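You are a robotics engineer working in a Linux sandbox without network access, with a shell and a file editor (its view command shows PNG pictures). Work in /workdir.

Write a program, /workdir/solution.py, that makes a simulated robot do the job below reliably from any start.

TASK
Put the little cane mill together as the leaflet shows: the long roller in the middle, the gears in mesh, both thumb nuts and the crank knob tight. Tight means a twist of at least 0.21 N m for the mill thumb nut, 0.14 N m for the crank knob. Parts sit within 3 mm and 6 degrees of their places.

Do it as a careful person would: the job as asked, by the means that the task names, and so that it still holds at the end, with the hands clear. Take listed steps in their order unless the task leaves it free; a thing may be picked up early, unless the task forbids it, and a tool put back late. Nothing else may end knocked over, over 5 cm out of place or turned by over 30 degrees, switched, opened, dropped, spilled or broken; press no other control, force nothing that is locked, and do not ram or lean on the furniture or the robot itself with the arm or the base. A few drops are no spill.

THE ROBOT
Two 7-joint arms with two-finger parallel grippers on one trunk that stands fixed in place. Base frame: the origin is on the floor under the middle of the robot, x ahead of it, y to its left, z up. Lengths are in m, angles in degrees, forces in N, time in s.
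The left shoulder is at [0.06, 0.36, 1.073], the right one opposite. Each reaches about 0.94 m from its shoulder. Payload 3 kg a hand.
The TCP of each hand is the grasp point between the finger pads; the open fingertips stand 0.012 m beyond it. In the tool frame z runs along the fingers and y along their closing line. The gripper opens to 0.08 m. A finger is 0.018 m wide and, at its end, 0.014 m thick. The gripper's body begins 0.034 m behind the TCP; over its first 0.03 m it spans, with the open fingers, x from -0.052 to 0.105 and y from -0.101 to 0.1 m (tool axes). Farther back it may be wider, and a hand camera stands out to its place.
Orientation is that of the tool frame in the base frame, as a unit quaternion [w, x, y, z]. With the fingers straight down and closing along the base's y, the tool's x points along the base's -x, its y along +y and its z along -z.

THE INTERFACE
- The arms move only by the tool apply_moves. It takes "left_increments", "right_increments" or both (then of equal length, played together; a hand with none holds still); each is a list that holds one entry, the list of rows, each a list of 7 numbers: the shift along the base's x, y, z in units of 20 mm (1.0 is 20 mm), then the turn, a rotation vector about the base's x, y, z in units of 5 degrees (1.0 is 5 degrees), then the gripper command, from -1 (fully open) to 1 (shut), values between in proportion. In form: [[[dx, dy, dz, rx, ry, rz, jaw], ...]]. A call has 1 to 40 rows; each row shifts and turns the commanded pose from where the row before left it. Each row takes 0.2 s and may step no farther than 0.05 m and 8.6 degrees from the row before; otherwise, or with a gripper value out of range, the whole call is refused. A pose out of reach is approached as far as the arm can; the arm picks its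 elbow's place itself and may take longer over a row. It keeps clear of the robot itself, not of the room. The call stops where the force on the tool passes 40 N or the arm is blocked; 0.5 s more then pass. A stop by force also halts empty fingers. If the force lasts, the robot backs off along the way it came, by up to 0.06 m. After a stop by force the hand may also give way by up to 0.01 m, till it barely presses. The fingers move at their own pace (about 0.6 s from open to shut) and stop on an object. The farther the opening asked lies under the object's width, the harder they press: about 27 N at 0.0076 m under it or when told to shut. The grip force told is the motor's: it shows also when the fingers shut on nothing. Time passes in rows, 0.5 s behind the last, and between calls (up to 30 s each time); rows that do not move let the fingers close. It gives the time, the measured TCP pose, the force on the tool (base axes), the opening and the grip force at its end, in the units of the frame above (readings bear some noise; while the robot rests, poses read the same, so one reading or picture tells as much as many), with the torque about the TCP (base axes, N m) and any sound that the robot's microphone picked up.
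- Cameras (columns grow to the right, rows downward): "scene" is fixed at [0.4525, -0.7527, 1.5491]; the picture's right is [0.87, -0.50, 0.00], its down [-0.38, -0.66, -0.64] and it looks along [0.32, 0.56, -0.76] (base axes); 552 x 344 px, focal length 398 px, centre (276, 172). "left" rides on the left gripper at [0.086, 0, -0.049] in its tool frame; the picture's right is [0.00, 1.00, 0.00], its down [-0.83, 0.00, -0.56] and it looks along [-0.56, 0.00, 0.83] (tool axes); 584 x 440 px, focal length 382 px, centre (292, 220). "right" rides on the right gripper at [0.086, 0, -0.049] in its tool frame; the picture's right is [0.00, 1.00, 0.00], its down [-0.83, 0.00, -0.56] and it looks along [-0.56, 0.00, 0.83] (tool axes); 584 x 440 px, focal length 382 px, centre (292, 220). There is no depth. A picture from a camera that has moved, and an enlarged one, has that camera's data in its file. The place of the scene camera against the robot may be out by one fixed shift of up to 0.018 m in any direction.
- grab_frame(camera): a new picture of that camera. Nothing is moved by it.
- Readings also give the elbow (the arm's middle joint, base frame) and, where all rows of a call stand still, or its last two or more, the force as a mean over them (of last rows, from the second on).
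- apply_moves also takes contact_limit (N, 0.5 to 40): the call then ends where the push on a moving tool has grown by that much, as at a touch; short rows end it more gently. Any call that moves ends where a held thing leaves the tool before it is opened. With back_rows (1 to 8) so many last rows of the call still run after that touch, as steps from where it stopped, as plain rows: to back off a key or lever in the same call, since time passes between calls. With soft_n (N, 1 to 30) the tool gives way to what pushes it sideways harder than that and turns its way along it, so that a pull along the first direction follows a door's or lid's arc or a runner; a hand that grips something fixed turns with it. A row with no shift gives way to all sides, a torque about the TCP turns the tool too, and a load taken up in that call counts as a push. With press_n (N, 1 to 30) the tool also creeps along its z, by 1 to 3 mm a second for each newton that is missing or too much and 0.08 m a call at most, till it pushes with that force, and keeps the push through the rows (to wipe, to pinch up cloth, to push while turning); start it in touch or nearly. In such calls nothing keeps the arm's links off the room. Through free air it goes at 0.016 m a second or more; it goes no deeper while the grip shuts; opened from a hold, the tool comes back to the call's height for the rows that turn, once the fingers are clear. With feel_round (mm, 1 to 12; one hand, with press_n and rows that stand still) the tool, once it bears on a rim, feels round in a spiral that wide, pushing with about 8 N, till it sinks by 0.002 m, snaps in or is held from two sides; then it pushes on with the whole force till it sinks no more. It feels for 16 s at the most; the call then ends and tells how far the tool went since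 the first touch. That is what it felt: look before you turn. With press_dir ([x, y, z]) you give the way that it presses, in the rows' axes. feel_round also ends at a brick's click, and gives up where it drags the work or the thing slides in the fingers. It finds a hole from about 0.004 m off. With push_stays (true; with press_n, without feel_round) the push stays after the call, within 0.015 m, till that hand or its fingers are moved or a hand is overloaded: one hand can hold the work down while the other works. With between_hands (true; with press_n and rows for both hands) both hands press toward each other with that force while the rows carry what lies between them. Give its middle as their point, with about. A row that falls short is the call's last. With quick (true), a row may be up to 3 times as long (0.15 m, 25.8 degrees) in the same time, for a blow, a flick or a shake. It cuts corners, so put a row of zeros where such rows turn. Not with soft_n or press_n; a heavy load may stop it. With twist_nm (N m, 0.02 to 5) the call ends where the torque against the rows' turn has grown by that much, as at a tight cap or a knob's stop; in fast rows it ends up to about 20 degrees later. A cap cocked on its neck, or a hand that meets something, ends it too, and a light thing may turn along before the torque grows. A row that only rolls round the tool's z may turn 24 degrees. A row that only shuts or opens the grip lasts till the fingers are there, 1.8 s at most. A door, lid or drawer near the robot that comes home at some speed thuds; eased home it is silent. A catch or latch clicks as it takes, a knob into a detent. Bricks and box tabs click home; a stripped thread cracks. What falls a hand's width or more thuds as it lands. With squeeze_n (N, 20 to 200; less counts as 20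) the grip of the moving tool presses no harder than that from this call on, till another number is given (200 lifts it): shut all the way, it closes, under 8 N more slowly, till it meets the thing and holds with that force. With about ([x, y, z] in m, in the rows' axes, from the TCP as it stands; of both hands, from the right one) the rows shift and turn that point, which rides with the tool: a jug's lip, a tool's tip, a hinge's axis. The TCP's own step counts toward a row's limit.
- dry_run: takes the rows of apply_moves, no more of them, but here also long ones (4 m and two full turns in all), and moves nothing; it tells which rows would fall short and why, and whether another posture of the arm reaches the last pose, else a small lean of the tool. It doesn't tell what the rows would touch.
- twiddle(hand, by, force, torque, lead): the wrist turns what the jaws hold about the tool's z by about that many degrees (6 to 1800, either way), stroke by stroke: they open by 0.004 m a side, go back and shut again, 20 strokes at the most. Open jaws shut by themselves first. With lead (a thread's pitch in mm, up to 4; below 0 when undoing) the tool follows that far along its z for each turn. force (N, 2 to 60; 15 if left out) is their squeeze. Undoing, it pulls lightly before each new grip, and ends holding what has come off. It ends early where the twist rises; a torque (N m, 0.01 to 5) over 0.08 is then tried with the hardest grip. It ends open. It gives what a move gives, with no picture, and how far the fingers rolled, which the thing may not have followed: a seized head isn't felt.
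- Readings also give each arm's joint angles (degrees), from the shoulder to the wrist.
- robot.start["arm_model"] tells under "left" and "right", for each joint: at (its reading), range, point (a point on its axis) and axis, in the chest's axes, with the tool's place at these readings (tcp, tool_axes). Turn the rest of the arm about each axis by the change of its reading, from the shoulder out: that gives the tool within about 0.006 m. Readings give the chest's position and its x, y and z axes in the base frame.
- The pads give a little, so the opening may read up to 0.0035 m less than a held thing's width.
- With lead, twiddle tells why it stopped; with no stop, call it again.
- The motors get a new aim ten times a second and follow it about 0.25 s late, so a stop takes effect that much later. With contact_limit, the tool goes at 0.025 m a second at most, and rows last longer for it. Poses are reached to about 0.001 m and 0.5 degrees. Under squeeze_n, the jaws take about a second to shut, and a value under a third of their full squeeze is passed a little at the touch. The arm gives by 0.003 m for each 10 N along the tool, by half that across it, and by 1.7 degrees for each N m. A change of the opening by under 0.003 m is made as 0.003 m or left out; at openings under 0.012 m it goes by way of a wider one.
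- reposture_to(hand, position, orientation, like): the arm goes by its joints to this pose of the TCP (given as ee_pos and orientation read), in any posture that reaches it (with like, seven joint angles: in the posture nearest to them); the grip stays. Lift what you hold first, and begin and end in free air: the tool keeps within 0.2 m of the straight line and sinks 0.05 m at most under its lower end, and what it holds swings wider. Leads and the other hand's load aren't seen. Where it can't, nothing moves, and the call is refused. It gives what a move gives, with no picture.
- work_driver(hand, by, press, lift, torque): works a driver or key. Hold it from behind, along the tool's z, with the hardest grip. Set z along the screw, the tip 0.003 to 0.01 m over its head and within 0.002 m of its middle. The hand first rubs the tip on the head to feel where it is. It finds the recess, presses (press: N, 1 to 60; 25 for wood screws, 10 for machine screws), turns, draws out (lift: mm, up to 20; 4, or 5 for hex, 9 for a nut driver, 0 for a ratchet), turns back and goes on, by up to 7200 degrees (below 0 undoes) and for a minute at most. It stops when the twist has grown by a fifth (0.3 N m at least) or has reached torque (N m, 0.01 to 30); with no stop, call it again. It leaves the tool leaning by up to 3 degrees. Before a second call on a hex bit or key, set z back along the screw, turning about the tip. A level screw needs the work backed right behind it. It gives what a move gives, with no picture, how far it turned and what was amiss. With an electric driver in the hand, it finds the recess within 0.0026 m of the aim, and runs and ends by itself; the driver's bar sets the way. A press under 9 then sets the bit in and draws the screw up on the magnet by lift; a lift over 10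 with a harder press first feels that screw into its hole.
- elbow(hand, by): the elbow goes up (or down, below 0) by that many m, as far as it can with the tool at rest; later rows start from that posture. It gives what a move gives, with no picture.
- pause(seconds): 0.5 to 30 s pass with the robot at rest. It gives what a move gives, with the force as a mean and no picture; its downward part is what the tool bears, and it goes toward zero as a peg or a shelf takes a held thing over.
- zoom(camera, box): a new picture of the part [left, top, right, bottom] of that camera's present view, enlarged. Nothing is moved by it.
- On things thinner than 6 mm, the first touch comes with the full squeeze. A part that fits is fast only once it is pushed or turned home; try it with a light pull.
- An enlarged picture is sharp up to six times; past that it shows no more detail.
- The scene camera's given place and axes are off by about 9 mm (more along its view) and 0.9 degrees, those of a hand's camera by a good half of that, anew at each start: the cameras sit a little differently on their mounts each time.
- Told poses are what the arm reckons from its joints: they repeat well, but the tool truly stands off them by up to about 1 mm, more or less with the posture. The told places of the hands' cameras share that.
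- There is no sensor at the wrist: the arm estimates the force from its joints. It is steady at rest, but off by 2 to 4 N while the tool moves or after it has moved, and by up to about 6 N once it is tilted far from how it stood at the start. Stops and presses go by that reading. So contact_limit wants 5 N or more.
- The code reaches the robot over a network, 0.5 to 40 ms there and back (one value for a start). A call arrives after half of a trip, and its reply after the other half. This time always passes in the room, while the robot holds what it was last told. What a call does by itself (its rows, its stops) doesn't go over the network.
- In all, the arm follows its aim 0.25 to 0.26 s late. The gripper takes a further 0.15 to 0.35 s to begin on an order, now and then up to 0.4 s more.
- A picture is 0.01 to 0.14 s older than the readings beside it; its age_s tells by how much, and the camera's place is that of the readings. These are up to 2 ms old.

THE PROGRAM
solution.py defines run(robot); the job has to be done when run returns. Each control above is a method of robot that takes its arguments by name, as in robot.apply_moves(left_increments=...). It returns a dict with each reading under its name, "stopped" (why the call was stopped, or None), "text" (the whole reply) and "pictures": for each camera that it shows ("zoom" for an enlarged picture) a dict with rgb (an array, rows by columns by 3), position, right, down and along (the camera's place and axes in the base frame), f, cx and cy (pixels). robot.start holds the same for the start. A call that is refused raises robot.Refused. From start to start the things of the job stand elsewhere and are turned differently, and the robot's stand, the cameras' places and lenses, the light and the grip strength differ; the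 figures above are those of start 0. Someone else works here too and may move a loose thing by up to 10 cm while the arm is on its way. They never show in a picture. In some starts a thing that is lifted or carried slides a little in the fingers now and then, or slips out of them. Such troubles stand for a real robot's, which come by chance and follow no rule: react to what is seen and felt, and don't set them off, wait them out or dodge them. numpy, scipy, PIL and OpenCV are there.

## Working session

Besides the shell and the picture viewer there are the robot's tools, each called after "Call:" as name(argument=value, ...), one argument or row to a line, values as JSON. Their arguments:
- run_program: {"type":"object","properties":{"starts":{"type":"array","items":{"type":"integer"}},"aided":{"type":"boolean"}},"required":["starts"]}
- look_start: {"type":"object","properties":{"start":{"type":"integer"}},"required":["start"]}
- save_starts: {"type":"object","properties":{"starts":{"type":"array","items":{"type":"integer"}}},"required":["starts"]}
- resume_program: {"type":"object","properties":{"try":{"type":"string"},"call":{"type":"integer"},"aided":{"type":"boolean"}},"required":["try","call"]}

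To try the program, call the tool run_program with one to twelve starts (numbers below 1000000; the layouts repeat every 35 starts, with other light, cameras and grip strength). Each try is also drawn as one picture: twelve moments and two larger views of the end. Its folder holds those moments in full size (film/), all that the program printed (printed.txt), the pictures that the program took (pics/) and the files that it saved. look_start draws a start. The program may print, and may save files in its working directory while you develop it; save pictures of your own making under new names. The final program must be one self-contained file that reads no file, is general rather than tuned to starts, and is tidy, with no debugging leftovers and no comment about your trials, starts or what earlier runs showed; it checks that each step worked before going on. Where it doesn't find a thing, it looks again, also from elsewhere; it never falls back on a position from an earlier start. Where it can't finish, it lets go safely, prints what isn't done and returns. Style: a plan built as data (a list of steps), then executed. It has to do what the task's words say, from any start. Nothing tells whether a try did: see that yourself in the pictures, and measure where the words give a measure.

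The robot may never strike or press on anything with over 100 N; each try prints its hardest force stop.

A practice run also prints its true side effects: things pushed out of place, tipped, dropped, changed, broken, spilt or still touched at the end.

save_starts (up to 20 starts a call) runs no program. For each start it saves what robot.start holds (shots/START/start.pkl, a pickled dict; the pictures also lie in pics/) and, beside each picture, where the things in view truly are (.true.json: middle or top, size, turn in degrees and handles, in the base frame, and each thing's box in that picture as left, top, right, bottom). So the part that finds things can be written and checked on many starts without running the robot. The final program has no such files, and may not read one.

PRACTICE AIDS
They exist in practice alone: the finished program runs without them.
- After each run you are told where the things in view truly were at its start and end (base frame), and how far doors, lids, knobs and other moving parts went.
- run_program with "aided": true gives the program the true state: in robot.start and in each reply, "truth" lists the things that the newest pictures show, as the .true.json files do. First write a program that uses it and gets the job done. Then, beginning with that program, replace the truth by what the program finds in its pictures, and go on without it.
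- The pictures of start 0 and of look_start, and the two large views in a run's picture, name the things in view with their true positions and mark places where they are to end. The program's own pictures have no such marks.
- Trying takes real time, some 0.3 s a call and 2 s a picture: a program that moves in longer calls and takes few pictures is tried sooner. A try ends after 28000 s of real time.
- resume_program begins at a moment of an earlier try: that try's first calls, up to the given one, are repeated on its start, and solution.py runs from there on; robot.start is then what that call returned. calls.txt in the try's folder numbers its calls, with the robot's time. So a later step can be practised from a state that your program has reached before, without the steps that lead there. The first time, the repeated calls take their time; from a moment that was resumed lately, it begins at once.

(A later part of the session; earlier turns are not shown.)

```bash
cd /workdir && ls && cat mk.sh go.sh && wc -l src/* && cat src/a_head.py src/b_shapes.py
```

```text
L.sh
bench1.py
cal1.py
cal2.py
dbg.py
e1.py
e2.py
extra.py
fixL.npy
fixR.npy
go.sh
lib0.py
mk.sh
mont.py
pics
prof.py
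runs
shots
solution.py
src
src_old
start0
t.py
t1.py
t2.py
tmp
vis0.py
warp.py
z_dev.py
cat $(ls src/[a-y]*_*.py | LC_ALL=C sort) "$@" > solution.py
# sh go.sh [run step] [until] : build dev solution; prints the call to resume from
if [ -n "$2" ]; then R="('$1',$2)"; python3 -c "
import pickle,glob;f=glob.glob('/workdir/runs/$1_*')[0];print(f,'call',pickle.load(open(f+'/s%02d.pkl'%$2,'rb'))['n'])"; else R=None; fi
touch extra.py; (cat extra.py; echo "def run(robot): dev_run(robot,$R,${3:-99},globals().get('then'))") > tmp/tail.py
sh mk.sh z_dev.py tmp/tail.py && python3 -c "import ast;ast.parse(open('solution.py').read())"
   86 src/a_head.py
  172 src/b_shapes.py
  341 src/c_vision.py
  231 src/d_hand.py
  223 src/e_bench.py
  132 src/f_tow.py
  122 src/g_handling.py
  163 src/gz_strays.py
  288 src/h_steps.py
   73 src/p_plan.py
 1831 total
"""Assembles the little cane mill as its leaflet shows.

Every part is found with a hand camera by fitting its edges, is measured again in the
fingers, and is set down relative to the mill as the same camera sees it.
Part dimensions are in mm; everything else is in m, degrees and N.
"""
import itertools
from dataclasses import dataclass, field

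import cv2
import numpy as np
from scipy.optimize import least_squares
from scipy.spatial import cKDTree
from scipy.spatial.transform import Rotation

MM = 0.001
UP = np.array([0.0, 0.0, 1.0])


class Trouble(Exception):
    """A step did not work out."""


# ---------------------------------------------------------------- poses

def turn(axis, degrees):
    """Rotation matrix about 'x', 'y' or 'z'."""
    return Rotation.from_euler(axis, degrees, degrees=True).as_matrix()


def frame(position=(0, 0, 0), rotation=np.eye(3)):
    pose = np.eye(4)
    pose[:3, :3], pose[:3, 3] = rotation, position
    return pose


def flat(x, y, z, yaw=0.0):
    return frame((x, y, z), turn('z', yaw))


def shifted(pose, shift):
    return frame(pose[:3, 3] + shift, pose[:3, :3])


def inverse(pose):
    return frame(-pose[:3, :3].T @ pose[:3, 3], pose[:3, :3].T)


def apply(pose, points):
    return np.asarray(points) @ pose[:3, :3].T + pose[:3, 3]


def yaw_of(pose):
    return float(np.degrees(np.arctan2(pose[1, 0], pose[0, 0])))


def upright(pose):
    return flat(*pose[:3, 3], yaw_of(pose))


def lean_of(pose):
    """Angle between a part's axis and the vertical."""
    return float(np.degrees(np.arccos(np.clip(pose[2, 2], -1, 1))))


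def heading(degrees):
    return np.array([np.cos(np.radians(degrees)), np.sin(np.radians(degrees)), 0.0])


def wrap(angle, period=360.0):
    return (angle + period / 2) % period - period / 2


def unit(vectors):
    return vectors / np.maximum(np.linalg.norm(vectors, axis=-1, keepdims=True), 1e-12)


def first(row):
    return row[0]


def apart(a, b):
    """Horizontal distance of two poses."""
    return float(np.linalg.norm(a[:2, 3] - b[:2, 3]))


# ---------------------------------------------------------------- the parts

def ring(radius, z, x=0.0):
    """Points and tangents along a level circle."""
    angles = np.linspace(0, 2 * np.pi, int(np.clip(5 * radius, 20, 72)), endpoint=False)
    out = np.stack([np.cos(angles), np.sin(angles), 0 * angles], 1)
    return np.hstack([(radius * out + [x, 0, z]) * MM, np.cross(UP, out)])


def line(start, end, spacing=2.0):
    """Points and tangents along a straight edge."""
    start, end = np.array(start, float), np.array(end, float)
    count = max(2, int(np.linalg.norm(end - start) / spacing))
    points = start + (np.arange(count)[:, None] + 0.5) / count * (end - start)
    return np.hstack([points * MM, np.tile(unit(end - start), (count, 1))])


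def loop(corners, z, spacing=2.0):
    return np.vstack([line((*a, z), (*b, z), spacing) for a, b in zip(corners, corners[1:] + corners[:1])])


def oblong(half_x, half_y, z, spacing=2.0):
    return loop([(half_x, half_y), (-half_x, half_y), (-half_x, -half_y), (half_x, -half_y)], z, spacing)


def square_end(low, high):
    """Edges of a roller's square with its chamfered end."""
    corners = list(itertools.product((-1, 1), repeat=2))
    return [oblong(4.9, 4.9, high, 0.7), oblong(3.4, 3.4, high + 2.5, 0.7),
            *[line((4.9 * i, 4.9 * j, low), (4.9 * i, 4.9 * j, high), 1.0) for i, j in corners]]


def teeth(z):
    flank = [(16.3, -2.95), (21.0, -2.2), (24.2, -1.1), (24.2, 1.1), (21.0, 2.2), (16.3, 2.95)]
    return loop([tuple(turn('z', 30 * k)[:2, :2] @ p) for k in range(12) for p in flank], z)


@dataclass(eq=False)
class Shape:
    """A rigid part, with its origin under its axis.

    top: the level edges by which it is searched for; more: its other edges;
    drums: (x, radius, low, high); boxes: (low corner, high corner);
    period: the turn about its axis after which it looks the same (0 if round);
    hue: range of its top's hue in degrees (None for bare steel), sampled at the points in skin;
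    rests: the ways in which it can lie, each as a pitch and, before that, a roll about its axis.
    """
    name: str
    top: list
    more: list = field(default_factory=list)
    drums: list = field(default_factory=list)
    boxes: list = field(default_factory=list)
    period: float = 0
    hue: tuple = None
    skin: np.ndarray = None
    rests: tuple = ((0, 0), (90, 0), (180, 0))

    def __post_init__(self):
        self.top = np.vstack(self.top)
        self.height = self.top[0, 2]
        self.edges = np.vstack([self.top, *self.more])
        self.drums = np.reshape(self.drums, (-1, 4)) * MM
        self.boxes = np.reshape(self.boxes, (-1, 2, 3)) * MM
        hull = [ring(r / MM, z / MM, x / MM)[::2, :3] for x, r, low, high in self.drums
                for z in np.linspace(low, high, 2 + int((high - low) / 0.008))]
        for low, high in self.boxes:
            grid = [np.linspace(a, b, 2 + int((b - a) / 0.008)) for a, b in zip(low, high)]
            hull.append(np.array(list(itertools.product(*grid))))
        self.hull = np.vstack(hull)
        self.middle = (self.hull.min(0) + self.hull.max(0)) / 2
        self.radius = np.linalg.norm(self.top[:, :2], axis=1).max()
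        self.round_top = np.abs((self.top[:, :3] * self.top[:, 3:]).sum(1)).max() < 1e-6

    def outline(self, eye):
        """All edges, with the drums' sides as they show from the eye (in the part's frame)."""
        found = [self.edges]
        for x, radius, low, high in self.drums:
            distance = np.hypot(eye[0] - x, eye[1])
            if distance > 1.5 * radius:
                for side in (-1, 1):
                    angle = np.arctan2(eye[1], eye[0] - x) + side * np.arccos(radius / distance)
                    foot = np.array([x + radius * np.cos(angle), radius * np.sin(angle), 0])
                    found.append(line((foot + low * UP) / MM, (foot + high * UP) / MM, 1.5))
        return np.vstack(found)

    def hides(self, points, eye, give=0.25 * MM):
        """Which points lie behind this part, seen from the eye (all in the part's frame)."""
        rays = eye - points
        rays = np.where(np.abs(rays) < 1e-9, 1e-9, rays)
        hidden = np.zeros(len(points), bool)
        for x, radius, low, high in self.drums:
            ends = np.sort((np.array([[low + give], [high - give]]) - points[:, 2]) / rays[:, 2], axis=0)
            first, last = np.maximum(ends[0], 0), np.minimum(ends[1], 1)
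            start = points[:, :2] - [x, 0]
            nearest = np.clip(-(start * rays[:, :2]).sum(1) / (rays[:, :2] ** 2).sum(1), first, last)
            miss = np.linalg.norm(start + nearest[:, None] * rays[:, :2], axis=1)
            hidden |= (first < last) & (miss < radius - give)
        for low, high in self.boxes:
            a, b = (low + give - points) / rays, (high - give - points) / rays
            hidden |= np.maximum(np.minimum(a, b).max(1), 0) < np.minimum(np.maximum(a, b).min(1), 1)
        return hidden


GREEN, BRASS, RED, WOOD, BLUE = (95, 175), (28, 72), (-25, 15), (10, 48), (190, 240)
PITCH, STUD = 42, 100
HOLES = (-PITCH, 0, PITCH)
BORES = [(10.27, x) for x in HOLES] + [(5.63, -STUD), (5.63, STUD)]

BASE = Shape(
    'base', [oblong(66, 18, 30), *[ring(10.85, 30, x) for x in HOLES]],
    [*[ring(10.25, 29.4, x) for x in HOLES], oblong(119.4, 54.4, 17.6, 8), *[ring(3, 138, x) for x in (-STUD, STUD)]],
    drums=[(x, *size) for x in (-STUD, STUD) for size in ((5, 18, 118.5), (3.7, 119, 136))],
    boxes=[((-119.5, -54.5, 0), (119.5, 54.5, 17.5)), ((-66, -18, 18), (66, 18, 29.5)),
           ((-82, -55, 18), (82, -51, 24)), ((-82, 51, 18), (82, 55, 24))],
    period=180, hue=GREEN, skin=oblong(60, 14, 30, 8))
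BASE_OUTLINE = Shape(
    'base', [oblong(119.4, 54.4, 17.6)], boxes=BASE.boxes / MM, period=180, hue=GREEN, skin=oblong(110, 45, 18, 12))
BUSH = Shape(
    'bush', [ring(12.5, 18), ring(8.25, 18)], [ring(13, 17.5), ring(13, 10), ring(7.25, 17)],
    drums=[(0, 13, 10, 17.2), (0, 10, 1, 10)], hue=BRASS, skin=ring(10.4, 18))
ROLLER_EDGES = [ring(20, 84.1), ring(7, 85), ring(7, 103.5), ring(20, 16)]
ROLLER_DRUMS = [(0, 20, 15.7, 84.2), (0, 19.4, 84.2, 85), (0, 7, 85, 103.5), (0, 7, 1, 15)]
SHORT_ROLLER = Shape(
    'short roller', [ring(19.2, 85)], ROLLER_EDGES + square_end(105, 120.2),
    drums=ROLLER_DRUMS, boxes=[((-4.9, -4.9, 104), (4.9, 4.9, 120.2)), ((-3.5, -3.5, 120), (3.5, 3.5, 122.7))],
    period=90, rests=((0, 0), (90, 0)))
LONG_ROLLER = Shape(
    'long roller', [ring(19.2, 85)], ROLLER_EDGES + square_end(105, 132.2) + [ring(2, 147.6)],
    drums=ROLLER_DRUMS + [(0, 2.8, 135, 147.3)],
    boxes=[((-4.9, -4.9, 104), (4.9, 4.9, 132.2)), ((-3.5, -3.5, 132), (3.5, 3.5, 134.7))],
    period=90, rests=((0, 0), (90, 0)))
SPACER = Shape(
    'spacer', [ring(9.6, 92), ring(6.2, 92)], [ring(10, 91.6), ring(5.3, 91.1), ring(10, 0.4), ring(6.2, 0)],
    drums=[(0, 10, 0.4, 91.3)], rests=((0, 0), (90, 0)))
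PLATE = Shape(
    'top plate', [oblong(116, 20, 10, 3), *[ring(radius + 0.6, 10, x) for radius, x in BORES]],
    [oblong(116, 20, 0, 6), *[ring(radius, 9.4, x) for radius, x in BORES]],
    boxes=[((-116, -20, 0), (116, 20, 9.5))], period=180, hue=GREEN, skin=oblong(110, 16, 10, 8),
    rests=((0, 0), (90, 90)))
NUT = Shape(
    'thumb nut', [ring(14.62, 14), ring(5.17, 14)], [ring(4.2, 13.1)],
    drums=[(0, 14.9, 2.5, 13.3)], hue=BRASS, skin=ring(10, 14))
GEAR = Shape(
    'gear', [teeth(14), oblong(5.15, 5.15, 14, 1)],
    boxes=[((-17, -17, 0), (17, 17, 13.5)), ((-24, -9, 0), (24, 9, 13.5)), ((-9, -24, 0), (9, 24, 13.5))],
    period=90, rests=((0, 0), (90, 15)))
CRANK = Shape(
    'crank', [ring(11.7, 15), oblong(5.15, 5.15, 15, 1), line((13, 7.2, 15), (66, 7.2, 15)),
              line((13, -7.2, 15), (66, -7.2, 15))], [ring(8.5, 64.2, 74)],
    drums=[(0, 12, 0, 14.7), (74, 10.4, 21, 55)], boxes=[((11, -8, 7), (82, 8, 14.7)), ((68, -6, 55), (80, 6, 64))],
    period=360, hue=WOOD, skin=ring(5, 50, 74), rests=((0, 0), (90, 90), (90, -90)))
KNOB = Shape(
    'crank knob', [ring(11, 17)], [ring(13.6, 14), ring(13.6, 0)],
    drums=[(0, 13.6, 0, 14), (0, 11.6, 14, 16)], hue=RED, skin=ring(7, 17))


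@dataclass(eq=False)
class Thing:
    shape: Shape
    pose: np.ndarray

    @property
    def hull(self):
        return apply(self.pose, self.shape.hull)

    @property
    def middle(self):
        return apply(self.pose, self.shape.middle)

    @property
    def top(self):
        return apply(self.pose, self.shape.top[:, :3])
```

```bash
cd /workdir && cat src/c_vision.py
```

```text
# ---------------------------------------------------------------- seeing

TONE = 0.23  # the power of light in which contrast counts alike in sun and shade
CONVINCING = 0.6  # the share of a part's edges that a picture has to show


def edge_field(tone, blur, mask=1):
    """Thin edges as doubled-angle vectors, spread by blur px; a clean edge has length 1."""
    dx, dy = (cv2.Sobel(tone, cv2.CV_32F, *order) / 8 for order in ((1, 0), (0, 1)))
    channel = (dx * dx + dy * dy).argmax(2)[..., None]
    dx, dy = (np.take_along_axis(d, channel, 2)[..., 0] for d in (dx, dy))
    size = np.hypot(dx, dy) + 1e-9
    floor = max(2.2 * float(np.median(size)), 0.004)
    thin = cv2.Canny((dx * 2e4).astype(np.int16), (dy * 2e4).astype(np.int16),
                     floor * 2e4, floor * 3e4, L2gradient=True) > 0
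    weight = mask * thin / (size + floor) / size
    vectors = np.dstack([(dx * dx - dy * dy) * weight, 2 * dx * dy * weight])
    return cv2.GaussianBlur(vectors, (0, 0), blur) * (blur * 2.5)


def doubled(tangents):
    """The doubled-angle vectors of the normals to these image tangents."""
    x, y = tangents[..., 0], tangents[..., 1]
    return np.stack([y * y - x * x, -2 * x * y], -1)


def sample(image, pixels, border=cv2.BORDER_CONSTANT):
    pixels = (pixels - 0.5).astype(np.float32)
    return cv2.remap(image, pixels[..., 0], pixels[..., 1], cv2.INTER_LINEAR, borderMode=border)


def has_hue(rgb, hue, saturation=0.25):
    hsv = cv2.cvtColor(np.asarray(rgb, np.float32) / 255, cv2.COLOR_RGB2HSV)
    return ((hsv[..., 0] - hue[0]) % 360 < hue[1] - hue[0]) & (hsv[..., 1] > saturation) & (hsv[..., 2] > 0.06)


class View:
    """A picture with its camera; mount is the camera's true pose in its told frame, blockers stand in its way."""

    def __init__(self, picture, mount=np.eye(4), blockers=()):
        self.rgb, self.blockers = np.ascontiguousarray(picture['rgb']), blockers
        left, _, right = np.linalg.svd(np.array([picture['right'], picture['down'], picture['along']]).T)
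        self.told = frame(picture['position'], left @ right)
        self.pose = self.told @ mount
        self.f, self.centre = picture['f'], np.array([picture['cx'], picture['cy']])
        self.size = np.array(self.rgb.shape[1::-1])
        self.light = cv2.GaussianBlur((self.rgb.astype(np.float32) / 255) ** 2.2, (0, 0), 0.9)
        self.tone = self.light ** TONE
        self.grain = float(np.median(np.linalg.norm(self.tone[2:] - self.tone[:-2], axis=2))) / 2

    @property
    def eye(self):
        return self.pose[:3, 3]

    def project(self, points):
        local = (points - self.eye) @ self.pose[:3, :3]
        return self.centre + self.f * local[..., :2] / np.maximum(local[..., 2:], 1e-3)

    def on_level(self, pixels, z):
        rays = np.insert((pixels - self.centre) / self.f, 2, 1.0, axis=-1) @ self.pose[:3, :3].T
        return self.eye + rays * (z - self.eye[2]) / rays[..., 2:]

    def shows(self, points, margin=3):
        pixels = self.project(points)
        return ((pixels > margin) & (pixels < self.size - margin)).all(-1)

    def unhidden(self, points, things):
        """Which points neither these things nor the blockers hide."""
        free = np.ones(len(points), bool)
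        for thing in [*things, *self.blockers]:
            back = inverse(thing.pose)
            free[free] = ~thing.shape.hides(apply(back, points[free]), apply(back, self.eye))
        return free

    def clearly_shows(self, points, others=(), margin=15):
        return bool(self.shows(points, margin).all() and self.unhidden(points, others).all())

    def scale(self, points):
        """Pixels per metre at these points."""
        return self.f / float(np.median((points - self.eye) @ self.pose[:3, 2]))

    def trace(self, edges):
        """Image points and image tangents of edges."""
        pixels = self.project(edges[..., :3])
        return pixels, unit(self.project(edges[..., :3] + 1e-4 * edges[..., 3:]) - pixels)

    def visible(self, things, others=()):
        """The things' edges that lie in the picture and that neither they nor the others hide."""
        edges = np.vstack([carried(t.pose, t.shape.outline(apply(inverse(t.pose), self.eye))) for t in things])
        edges = edges[self.shows(edges[:, :3])]
        return edges[self.unhidden(edges[:, :3], [*things, *others])]

    def crossings(self, edges, window):
        """The picture's edges across each model edge: pixels, normals, offsets and strengths."""
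        pixels, tangents = self.trace(edges)
        normals = tangents[:, ::-1] * [1, -1]
        steps = np.arange(-np.ceil(window) - 1.5, np.ceil(window) + 1.6, 0.5)
        across = pixels[:, None] + steps[:, None] * normals[:, None]
        profile = np.mean([sample(self.light, across + k * tangents[:, None], cv2.BORDER_REPLICATE) for k in (-1.2, 0, 1.2)], 0)
        profile *= TONE * (profile.mean(1, keepdims=True) + 0.002) ** (TONE - 1)
        slope = np.linalg.norm(profile[:, 3:] - profile[:, :-3], axis=2) / 1.5
        before, here, after = slope[:, :-2], slope[:, 1:-1], slope[:, 2:]
        offsets = steps[2:-3] + 0.25 + 0.25 * (before - after) / np.minimum(before - 2 * here + after, -1e-9)
        peaks = (here >= before) & (here > after) & (here > max(0.004, 2 * self.grain))
        return pixels, normals, np.where(peaks, offsets, 0), peaks * here / (here + 0.02)

    def coloured(self, thing):
        """Whether the picture has the part's colour where the part would be."""
        if thing.shape.hue is None:
            return True
        points = apply(thing.pose, thing.shape.skin[:, :3])
        points = points[self.shows(points)]
        return len(points) > 0 and has_hue(sample(self.rgb, self.project(points)[None]), thing.shape.hue, 0.12).mean() > 0.45


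def carried(pose, edges):
    return np.hstack([apply(pose, edges[:, :3]), edges[:, 3:] @ pose[:3, :3].T])


def nudges(pivot, steps):
    """Rigid motions from rows of (shift, rotation vector) in the pivot's frame."""
    steps = np.atleast_2d(steps)
    local = np.tile(np.eye(4), (len(steps), 1, 1))
    local[:, :3, :3], local[:, :3, 3] = Rotation.from_rotvec(steps[:, 3:]).as_matrix(), steps[:, :3]
    return pivot @ local @ inverse(pivot)


def in_si(six):
    """Three lengths in mm and three angles in degrees, as m and radians."""
    return np.array(six, float) * ([MM] * 3 + [np.pi / 180] * 3)


def sweep(view, edges, pivot, span, grain):
    """The step on a grid within +-span that lays the edges best on the picture's."""
    def traced(steps):
        moves = nudges(pivot, steps)
        turned = (edges.reshape(-1, 3) @ moves[:, :3, :3].transpose(0, 2, 1)).reshape(len(moves), -1, 6)
        turned[..., :3] += moves[:, None, :3, 3]
        return view.trace(turned)

    edges = edges[::1 + len(edges) // 200]
    grain *= view.scale(edges[:, :3])
    pixels, tangents = traced(np.vstack([np.zeros(6), 0.1 * np.diag(span)]))
    across = ((pixels[1:] - pixels[0]) * tangents[0, :, ::-1] * [1, -1]).sum(2)
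    reaches = 10 * np.percentile(np.abs(across), 85, axis=1)
    while np.prod(2 * np.round(reaches / grain) + 1) > 15000:
        grain *= 1.1
    steps = np.array(list(itertools.product(*[np.linspace(-s, s, 2 * count + 1) if count else [0.0]
                                              for s, count in zip(span, np.round(reaches / grain).astype(int))])))
    pixels, tangents = traced(steps)
    scores = (sample(edge_field(view.tone, max(1.0, 0.6 * grain)), pixels) * doubled(tangents)).sum(2).mean(1)
    scores -= 0.02 * ((steps / np.maximum(span, 1e-9)) ** 2).sum(1)
    return steps[scores.argmax()]


def pick_crossings(offsets, strengths, expected, spread):
    """For each model edge the picture's edge that suits best: its offset and its weight."""
    worth = strengths * np.exp(-0.5 * ((offsets - expected[:, None]) / spread) ** 2)
    best = worth.argmax(1)[:, None]
    return np.take_along_axis(offsets, best, 1)[:, 0], np.take_along_axis(worth, best, 1)[:, 0]


def fit(view, things, pivot, slack, span=(0,) * 6, others=(), grain=0.6):
    """Moves the things as one body till their edges lie on the picture's.

    slack is how far the body may be expected to be off and span how far it is searched for, both as
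    three shifts (mm) and three turns (degrees) in the pivot's frame. Returns the motion and the share
    of the edges that were found.
    """
    def edges_after(step):
        motion = nudges(pivot, step)[0]
        edges = view.visible([Thing(t.shape, motion @ t.pose) for t in things], others)
        return carried(inverse(motion), edges)

    def pixels_at(edges, steps):
        moves = nudges(pivot, steps)
        return view.project(edges[:, :3] @ moves[:, :3, :3].transpose(0, 2, 1) + moves[:, None, :3, 3])

    step, slack = np.zeros(6), np.maximum(in_si(slack), 1e-7)
    edges = edges_after(step)
    if len(edges) < 15:
        return np.eye(4), 0.0
    if any(span):
        step = sweep(view, edges, pivot, in_si(span), grain * MM)
    per_mm = view.scale(edges[:, :3]) * MM
    for spread in (max(1.5, 0.6 * per_mm), max(1.0, 0.3 * per_mm), max(0.7, 0.13 * per_mm)):
        edges = edges_after(step)
        if len(edges) < 15:
            return np.eye(4), 0.0
        start, normals, offsets, strengths = view.crossings(carried(nudges(pivot, step)[0], edges), 3 * spread)
        for _ in range(6):
            places = ((pixels_at(edges, np.vstack([step, step + 1e-6 * np.eye(6)])) - start) * normals).sum(2)
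            seen, weights = pick_crossings(offsets, strengths, places[0], spread)
            slopes = (places[1:] - places[0]).T / 1e-6 * slack
            weights = weights / spread ** 2 * min(1.0, 150 / len(edges))
            normal = slopes.T @ (slopes * weights[:, None]) + np.eye(6)
            step = step + slack * np.linalg.solve(normal, slopes.T @ (weights * (seen - places[0])) - step / slack)
    hits = (np.abs(offsets - places[0][:, None]) < max(1.1, 0.27 * per_mm)) & (strengths > 0.28)
    return nudges(pivot, step)[0], float(hits.any(1).mean())


def settle(view, thing, slack, span=(0,) * 6, others=(), grain=0.6):
    """fit for one part, about the middle of its top: the part as seen and the share of edges found."""
    pivot = thing.pose @ frame(thing.shape.height * UP)
    motion, share = fit(view, [thing], pivot, slack, span, others, grain)
    return Thing(thing.shape, motion @ thing.pose), share


def settle_turned(view, thing, slack, others, spacing):
    """settle for a part whose turn about its axis is not known."""
    seeds = [Thing(thing.shape, thing.pose @ flat(0, 0, 0, yaw)) for yaw in np.arange(0, thing.shape.period, spacing)]
    return max((settle(view, seed, slack, (1.5, 1.5, 0, 0, 0, spacing / 2), others, 0.4) for seed in seeds),
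               key=lambda pair: pair[1])


def candidates(view, shape, level, most=8, cell=0.8 * MM):
    """Poses at which the picture, seen from above, resembles the top of a part standing at that level."""
    z = level + shape.height
    corners = view.size * np.array([(i, j) for i in np.linspace(0, 1, 9) for j in np.linspace(0, 1, 9)])
    ground = view.on_level(corners, z)
    ground = ground[view.shows(ground, -1) & (np.linalg.norm(ground - view.eye, axis=1) < 2.6 * (view.eye[2] - z))]
    if len(ground) < 4:
        return []
    cell = max(cell, shape.radius / 60)
    low, high = ground[:, :2].min(0), ground[:, :2].max(0)
    xs, ys = np.meshgrid(np.arange(low[0], high[0], cell), np.arange(low[1], high[1], cell))
    points = np.dstack([xs, ys, 0 * xs + z])
    vectors = edge_field(sample(view.tone, view.project(points), cv2.BORDER_REPLICATE), 1.1)
    vectors *= view.shows(points)[..., None]
    half = int(shape.radius / cell) + 2
    yaws = [0.0] if shape.round_top else np.arange(0, shape.period, np.degrees(2.2 * cell / shape.radius))
    best, best_yaw = np.full(xs.shape, -1.0, np.float32), np.zeros(xs.shape)
    for yaw in yaws:
        edges = carried(flat(0, 0, 0, yaw), shape.top)
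        stencil = np.zeros((2 * half + 1, 2 * half + 1, 2), np.float32)
        column, row = np.round(edges[:, :2] / cell + half).astype(int).T
        np.add.at(stencil, (row, column), doubled(edges[:, 3:5]) / len(edges))
        score = sum(cv2.filter2D(vectors[..., k], -1, stencil[..., k], borderType=cv2.BORDER_CONSTANT) for k in (0, 1))
        best_yaw[score > best] = yaw
        best = np.maximum(best, score)
    found = []
    for _ in range(4 * most):
        spot = np.unravel_index(best.argmax(), best.shape)
        if best[spot] < 0.2 or len(found) == most:
            break
        thing = Thing(shape, flat(xs[spot], ys[spot], level, best_yaw[spot]))
        if view.coloured(thing):
            found.append((thing, float(best[spot])))
        best[np.hypot(xs - xs[spot], ys - ys[spot]) < 0.012] = -1
    return found


def stances(shape):
    """For each way in which the part can lie, its poses at all yaws, with its middle over the origin."""
    for pitch, roll in shape.rests:
        pose = frame(rotation=turn('y', pitch) @ turn('z', roll))
        hull = apply(pose, shape.hull)
        pose = shifted(pose, -np.array([*apply(pose, shape.middle)[:2], hull[:, 2].min()]))
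        period = 360 if pitch % 180 else shape.period or 1
        spacing = np.degrees(0.0035 / np.ptp(hull[:, :2], axis=0).max() * 2)
        yield [flat(0, 0, 0, yaw) @ pose for yaw in np.arange(0, period, spacing)]


def strays(view, shape, spots, known, tile):
    """Poses near these spots, lying any way, at which edges that no known thing explains resemble the part."""
    unexplained = np.ones(view.rgb.shape[:2], np.uint8)
    for pixel in view.project(view.visible(known)[:, :3]).astype(int) if known else ():
        cv2.circle(unexplained, pixel.tolist(), 2, 0, -1)
    vectors = edge_field(view.tone, 1.5, unexplained)
    steps = np.arange(-tile / 2, tile / 2, 0.002)
    shifts = np.array(list(itertools.product(steps, steps, [0])))
    found = []
    for poses, spot in itertools.product(list(stances(shape)), spots):
        slides = view.project(spot + shifts) - view.project(spot)
        best = (0.0, None)
        for pose in poses:
            pose = shifted(pose, spot)
            eye = apply(inverse(pose), view.eye)
            edges = shape.outline(eye)
            edges = edges[::1 + len(edges) // 130]
            pixels, tangents = view.trace(carried(pose, edges[~shape.hides(edges[:, :3], eye)]))
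            scores = np.einsum('ijk,jk->i', sample(vectors, pixels + slides[:, None]), doubled(tangents)) / len(pixels)
            best = max(best, (scores.max(), Thing(shape, shifted(pose, shifts[scores.argmax()]))), key=first)
        if best[0] > 0.12 and view.coloured(best[1]):
            found.append(best)
    return [thing for _, thing in sorted(found, key=first, reverse=True)]


def settle_freely(view, thing, others, reach=1.0):
    """settle for a part that may lean any way and lie at any level."""
    share = 0.0
    for scale in (reach, 0.3 * reach):
        ray = unit(thing.middle - view.eye)
        across = unit(np.cross(ray, view.pose[:3, 1]))
        pivot = frame(thing.middle, np.column_stack([across, np.cross(ray, across), ray]))
        angle = min(25.0, np.degrees(0.008 / np.linalg.norm(np.ptp(thing.shape.hull, axis=0)) * 2))
        span = scale * np.array([2.5, 2.5, 18, angle, angle, angle / 2])
        motion, share = fit(view, [thing], pivot, (3, 3, 8, 8, 8, 8), span, others, 0.7 * scale + 0.2)
        thing = Thing(thing.shape, motion @ thing.pose)
    return thing, share


def overlap(one, other):
    """Whether two parts would take up the same room."""
    return cKDTree(one.hull).query(other.hull, distance_upper_bound=0.004)[0].min() < 0.004 and \
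        apart(one.pose, other.pose) < 0.8 * max(one.shape.radius, other.shape.radius) + 0.004


def adjust_mount(views, things, steady):
    """The camera's mount and the parts' poses that suit all these pictures best, and the misfit in px.

    The first views, steady in number, differ by the last joint alone; for the others the arm may stand a little off.
    """
    sightings = []
    for (number, view), (index, thing) in itertools.product(enumerate(views), enumerate(things)):
        if view.shows(thing.top).mean() > 0.6:
            seen, share = settle(view, thing, (6, 6, 4, 1, 1, 2), (11, 11, 0, 0, 0, 0))
            if share > CONVINCING:
                edges = view.visible([seen])[::2]
                pixels, normals, offsets, strengths = view.crossings(edges, 2)
                offset, weight = pick_crossings(offsets, strengths, np.zeros(len(edges)), 1.0)
                sightings.append((number, index, apply(inverse(seen.pose), edges[:, :3]),
                                  pixels + offset[:, None] * normals, normals * np.sqrt(weight)[:, None]))
    wobbles = np.outer([0.1 if n < steady else 1 for n in range(len(views))], in_si((0.5,) * 3 + (0.15,) * 3))

    def unpack(values):
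        mount, arm, parts = np.split(values, [6, 6 + wobbles.size])
        mount = nudges(np.eye(4), mount * in_si((5, 5, 6, 0.5, 0.5, 0.5)))[0]
        for view, wobble in zip(views, nudges(np.eye(4), arm.reshape(-1, 6) * wobbles)):
            view.pose = view.told @ wobble @ mount
        return mount, [Thing(t.shape, t.pose @ flat(*own[:3] * 0.01, own[3] * 3))
                       for t, own in zip(things, parts.reshape(-1, 4))]

    def misfit(values):
        moved = unpack(values)[1]
        errors = [((views[number].project(apply(moved[index].pose, points)) - pixels) * normals).sum(1)
                  for number, index, points, pixels, normals in sightings]
        return np.concatenate([values, *[error / (1 + error ** 2) ** 0.25 for error in errors]])

    values = least_squares(misfit, np.zeros(6 + wobbles.size + 4 * len(things)), ftol=1e-4).x
    return *unpack(values), float(np.median(np.abs(misfit(values))))
```

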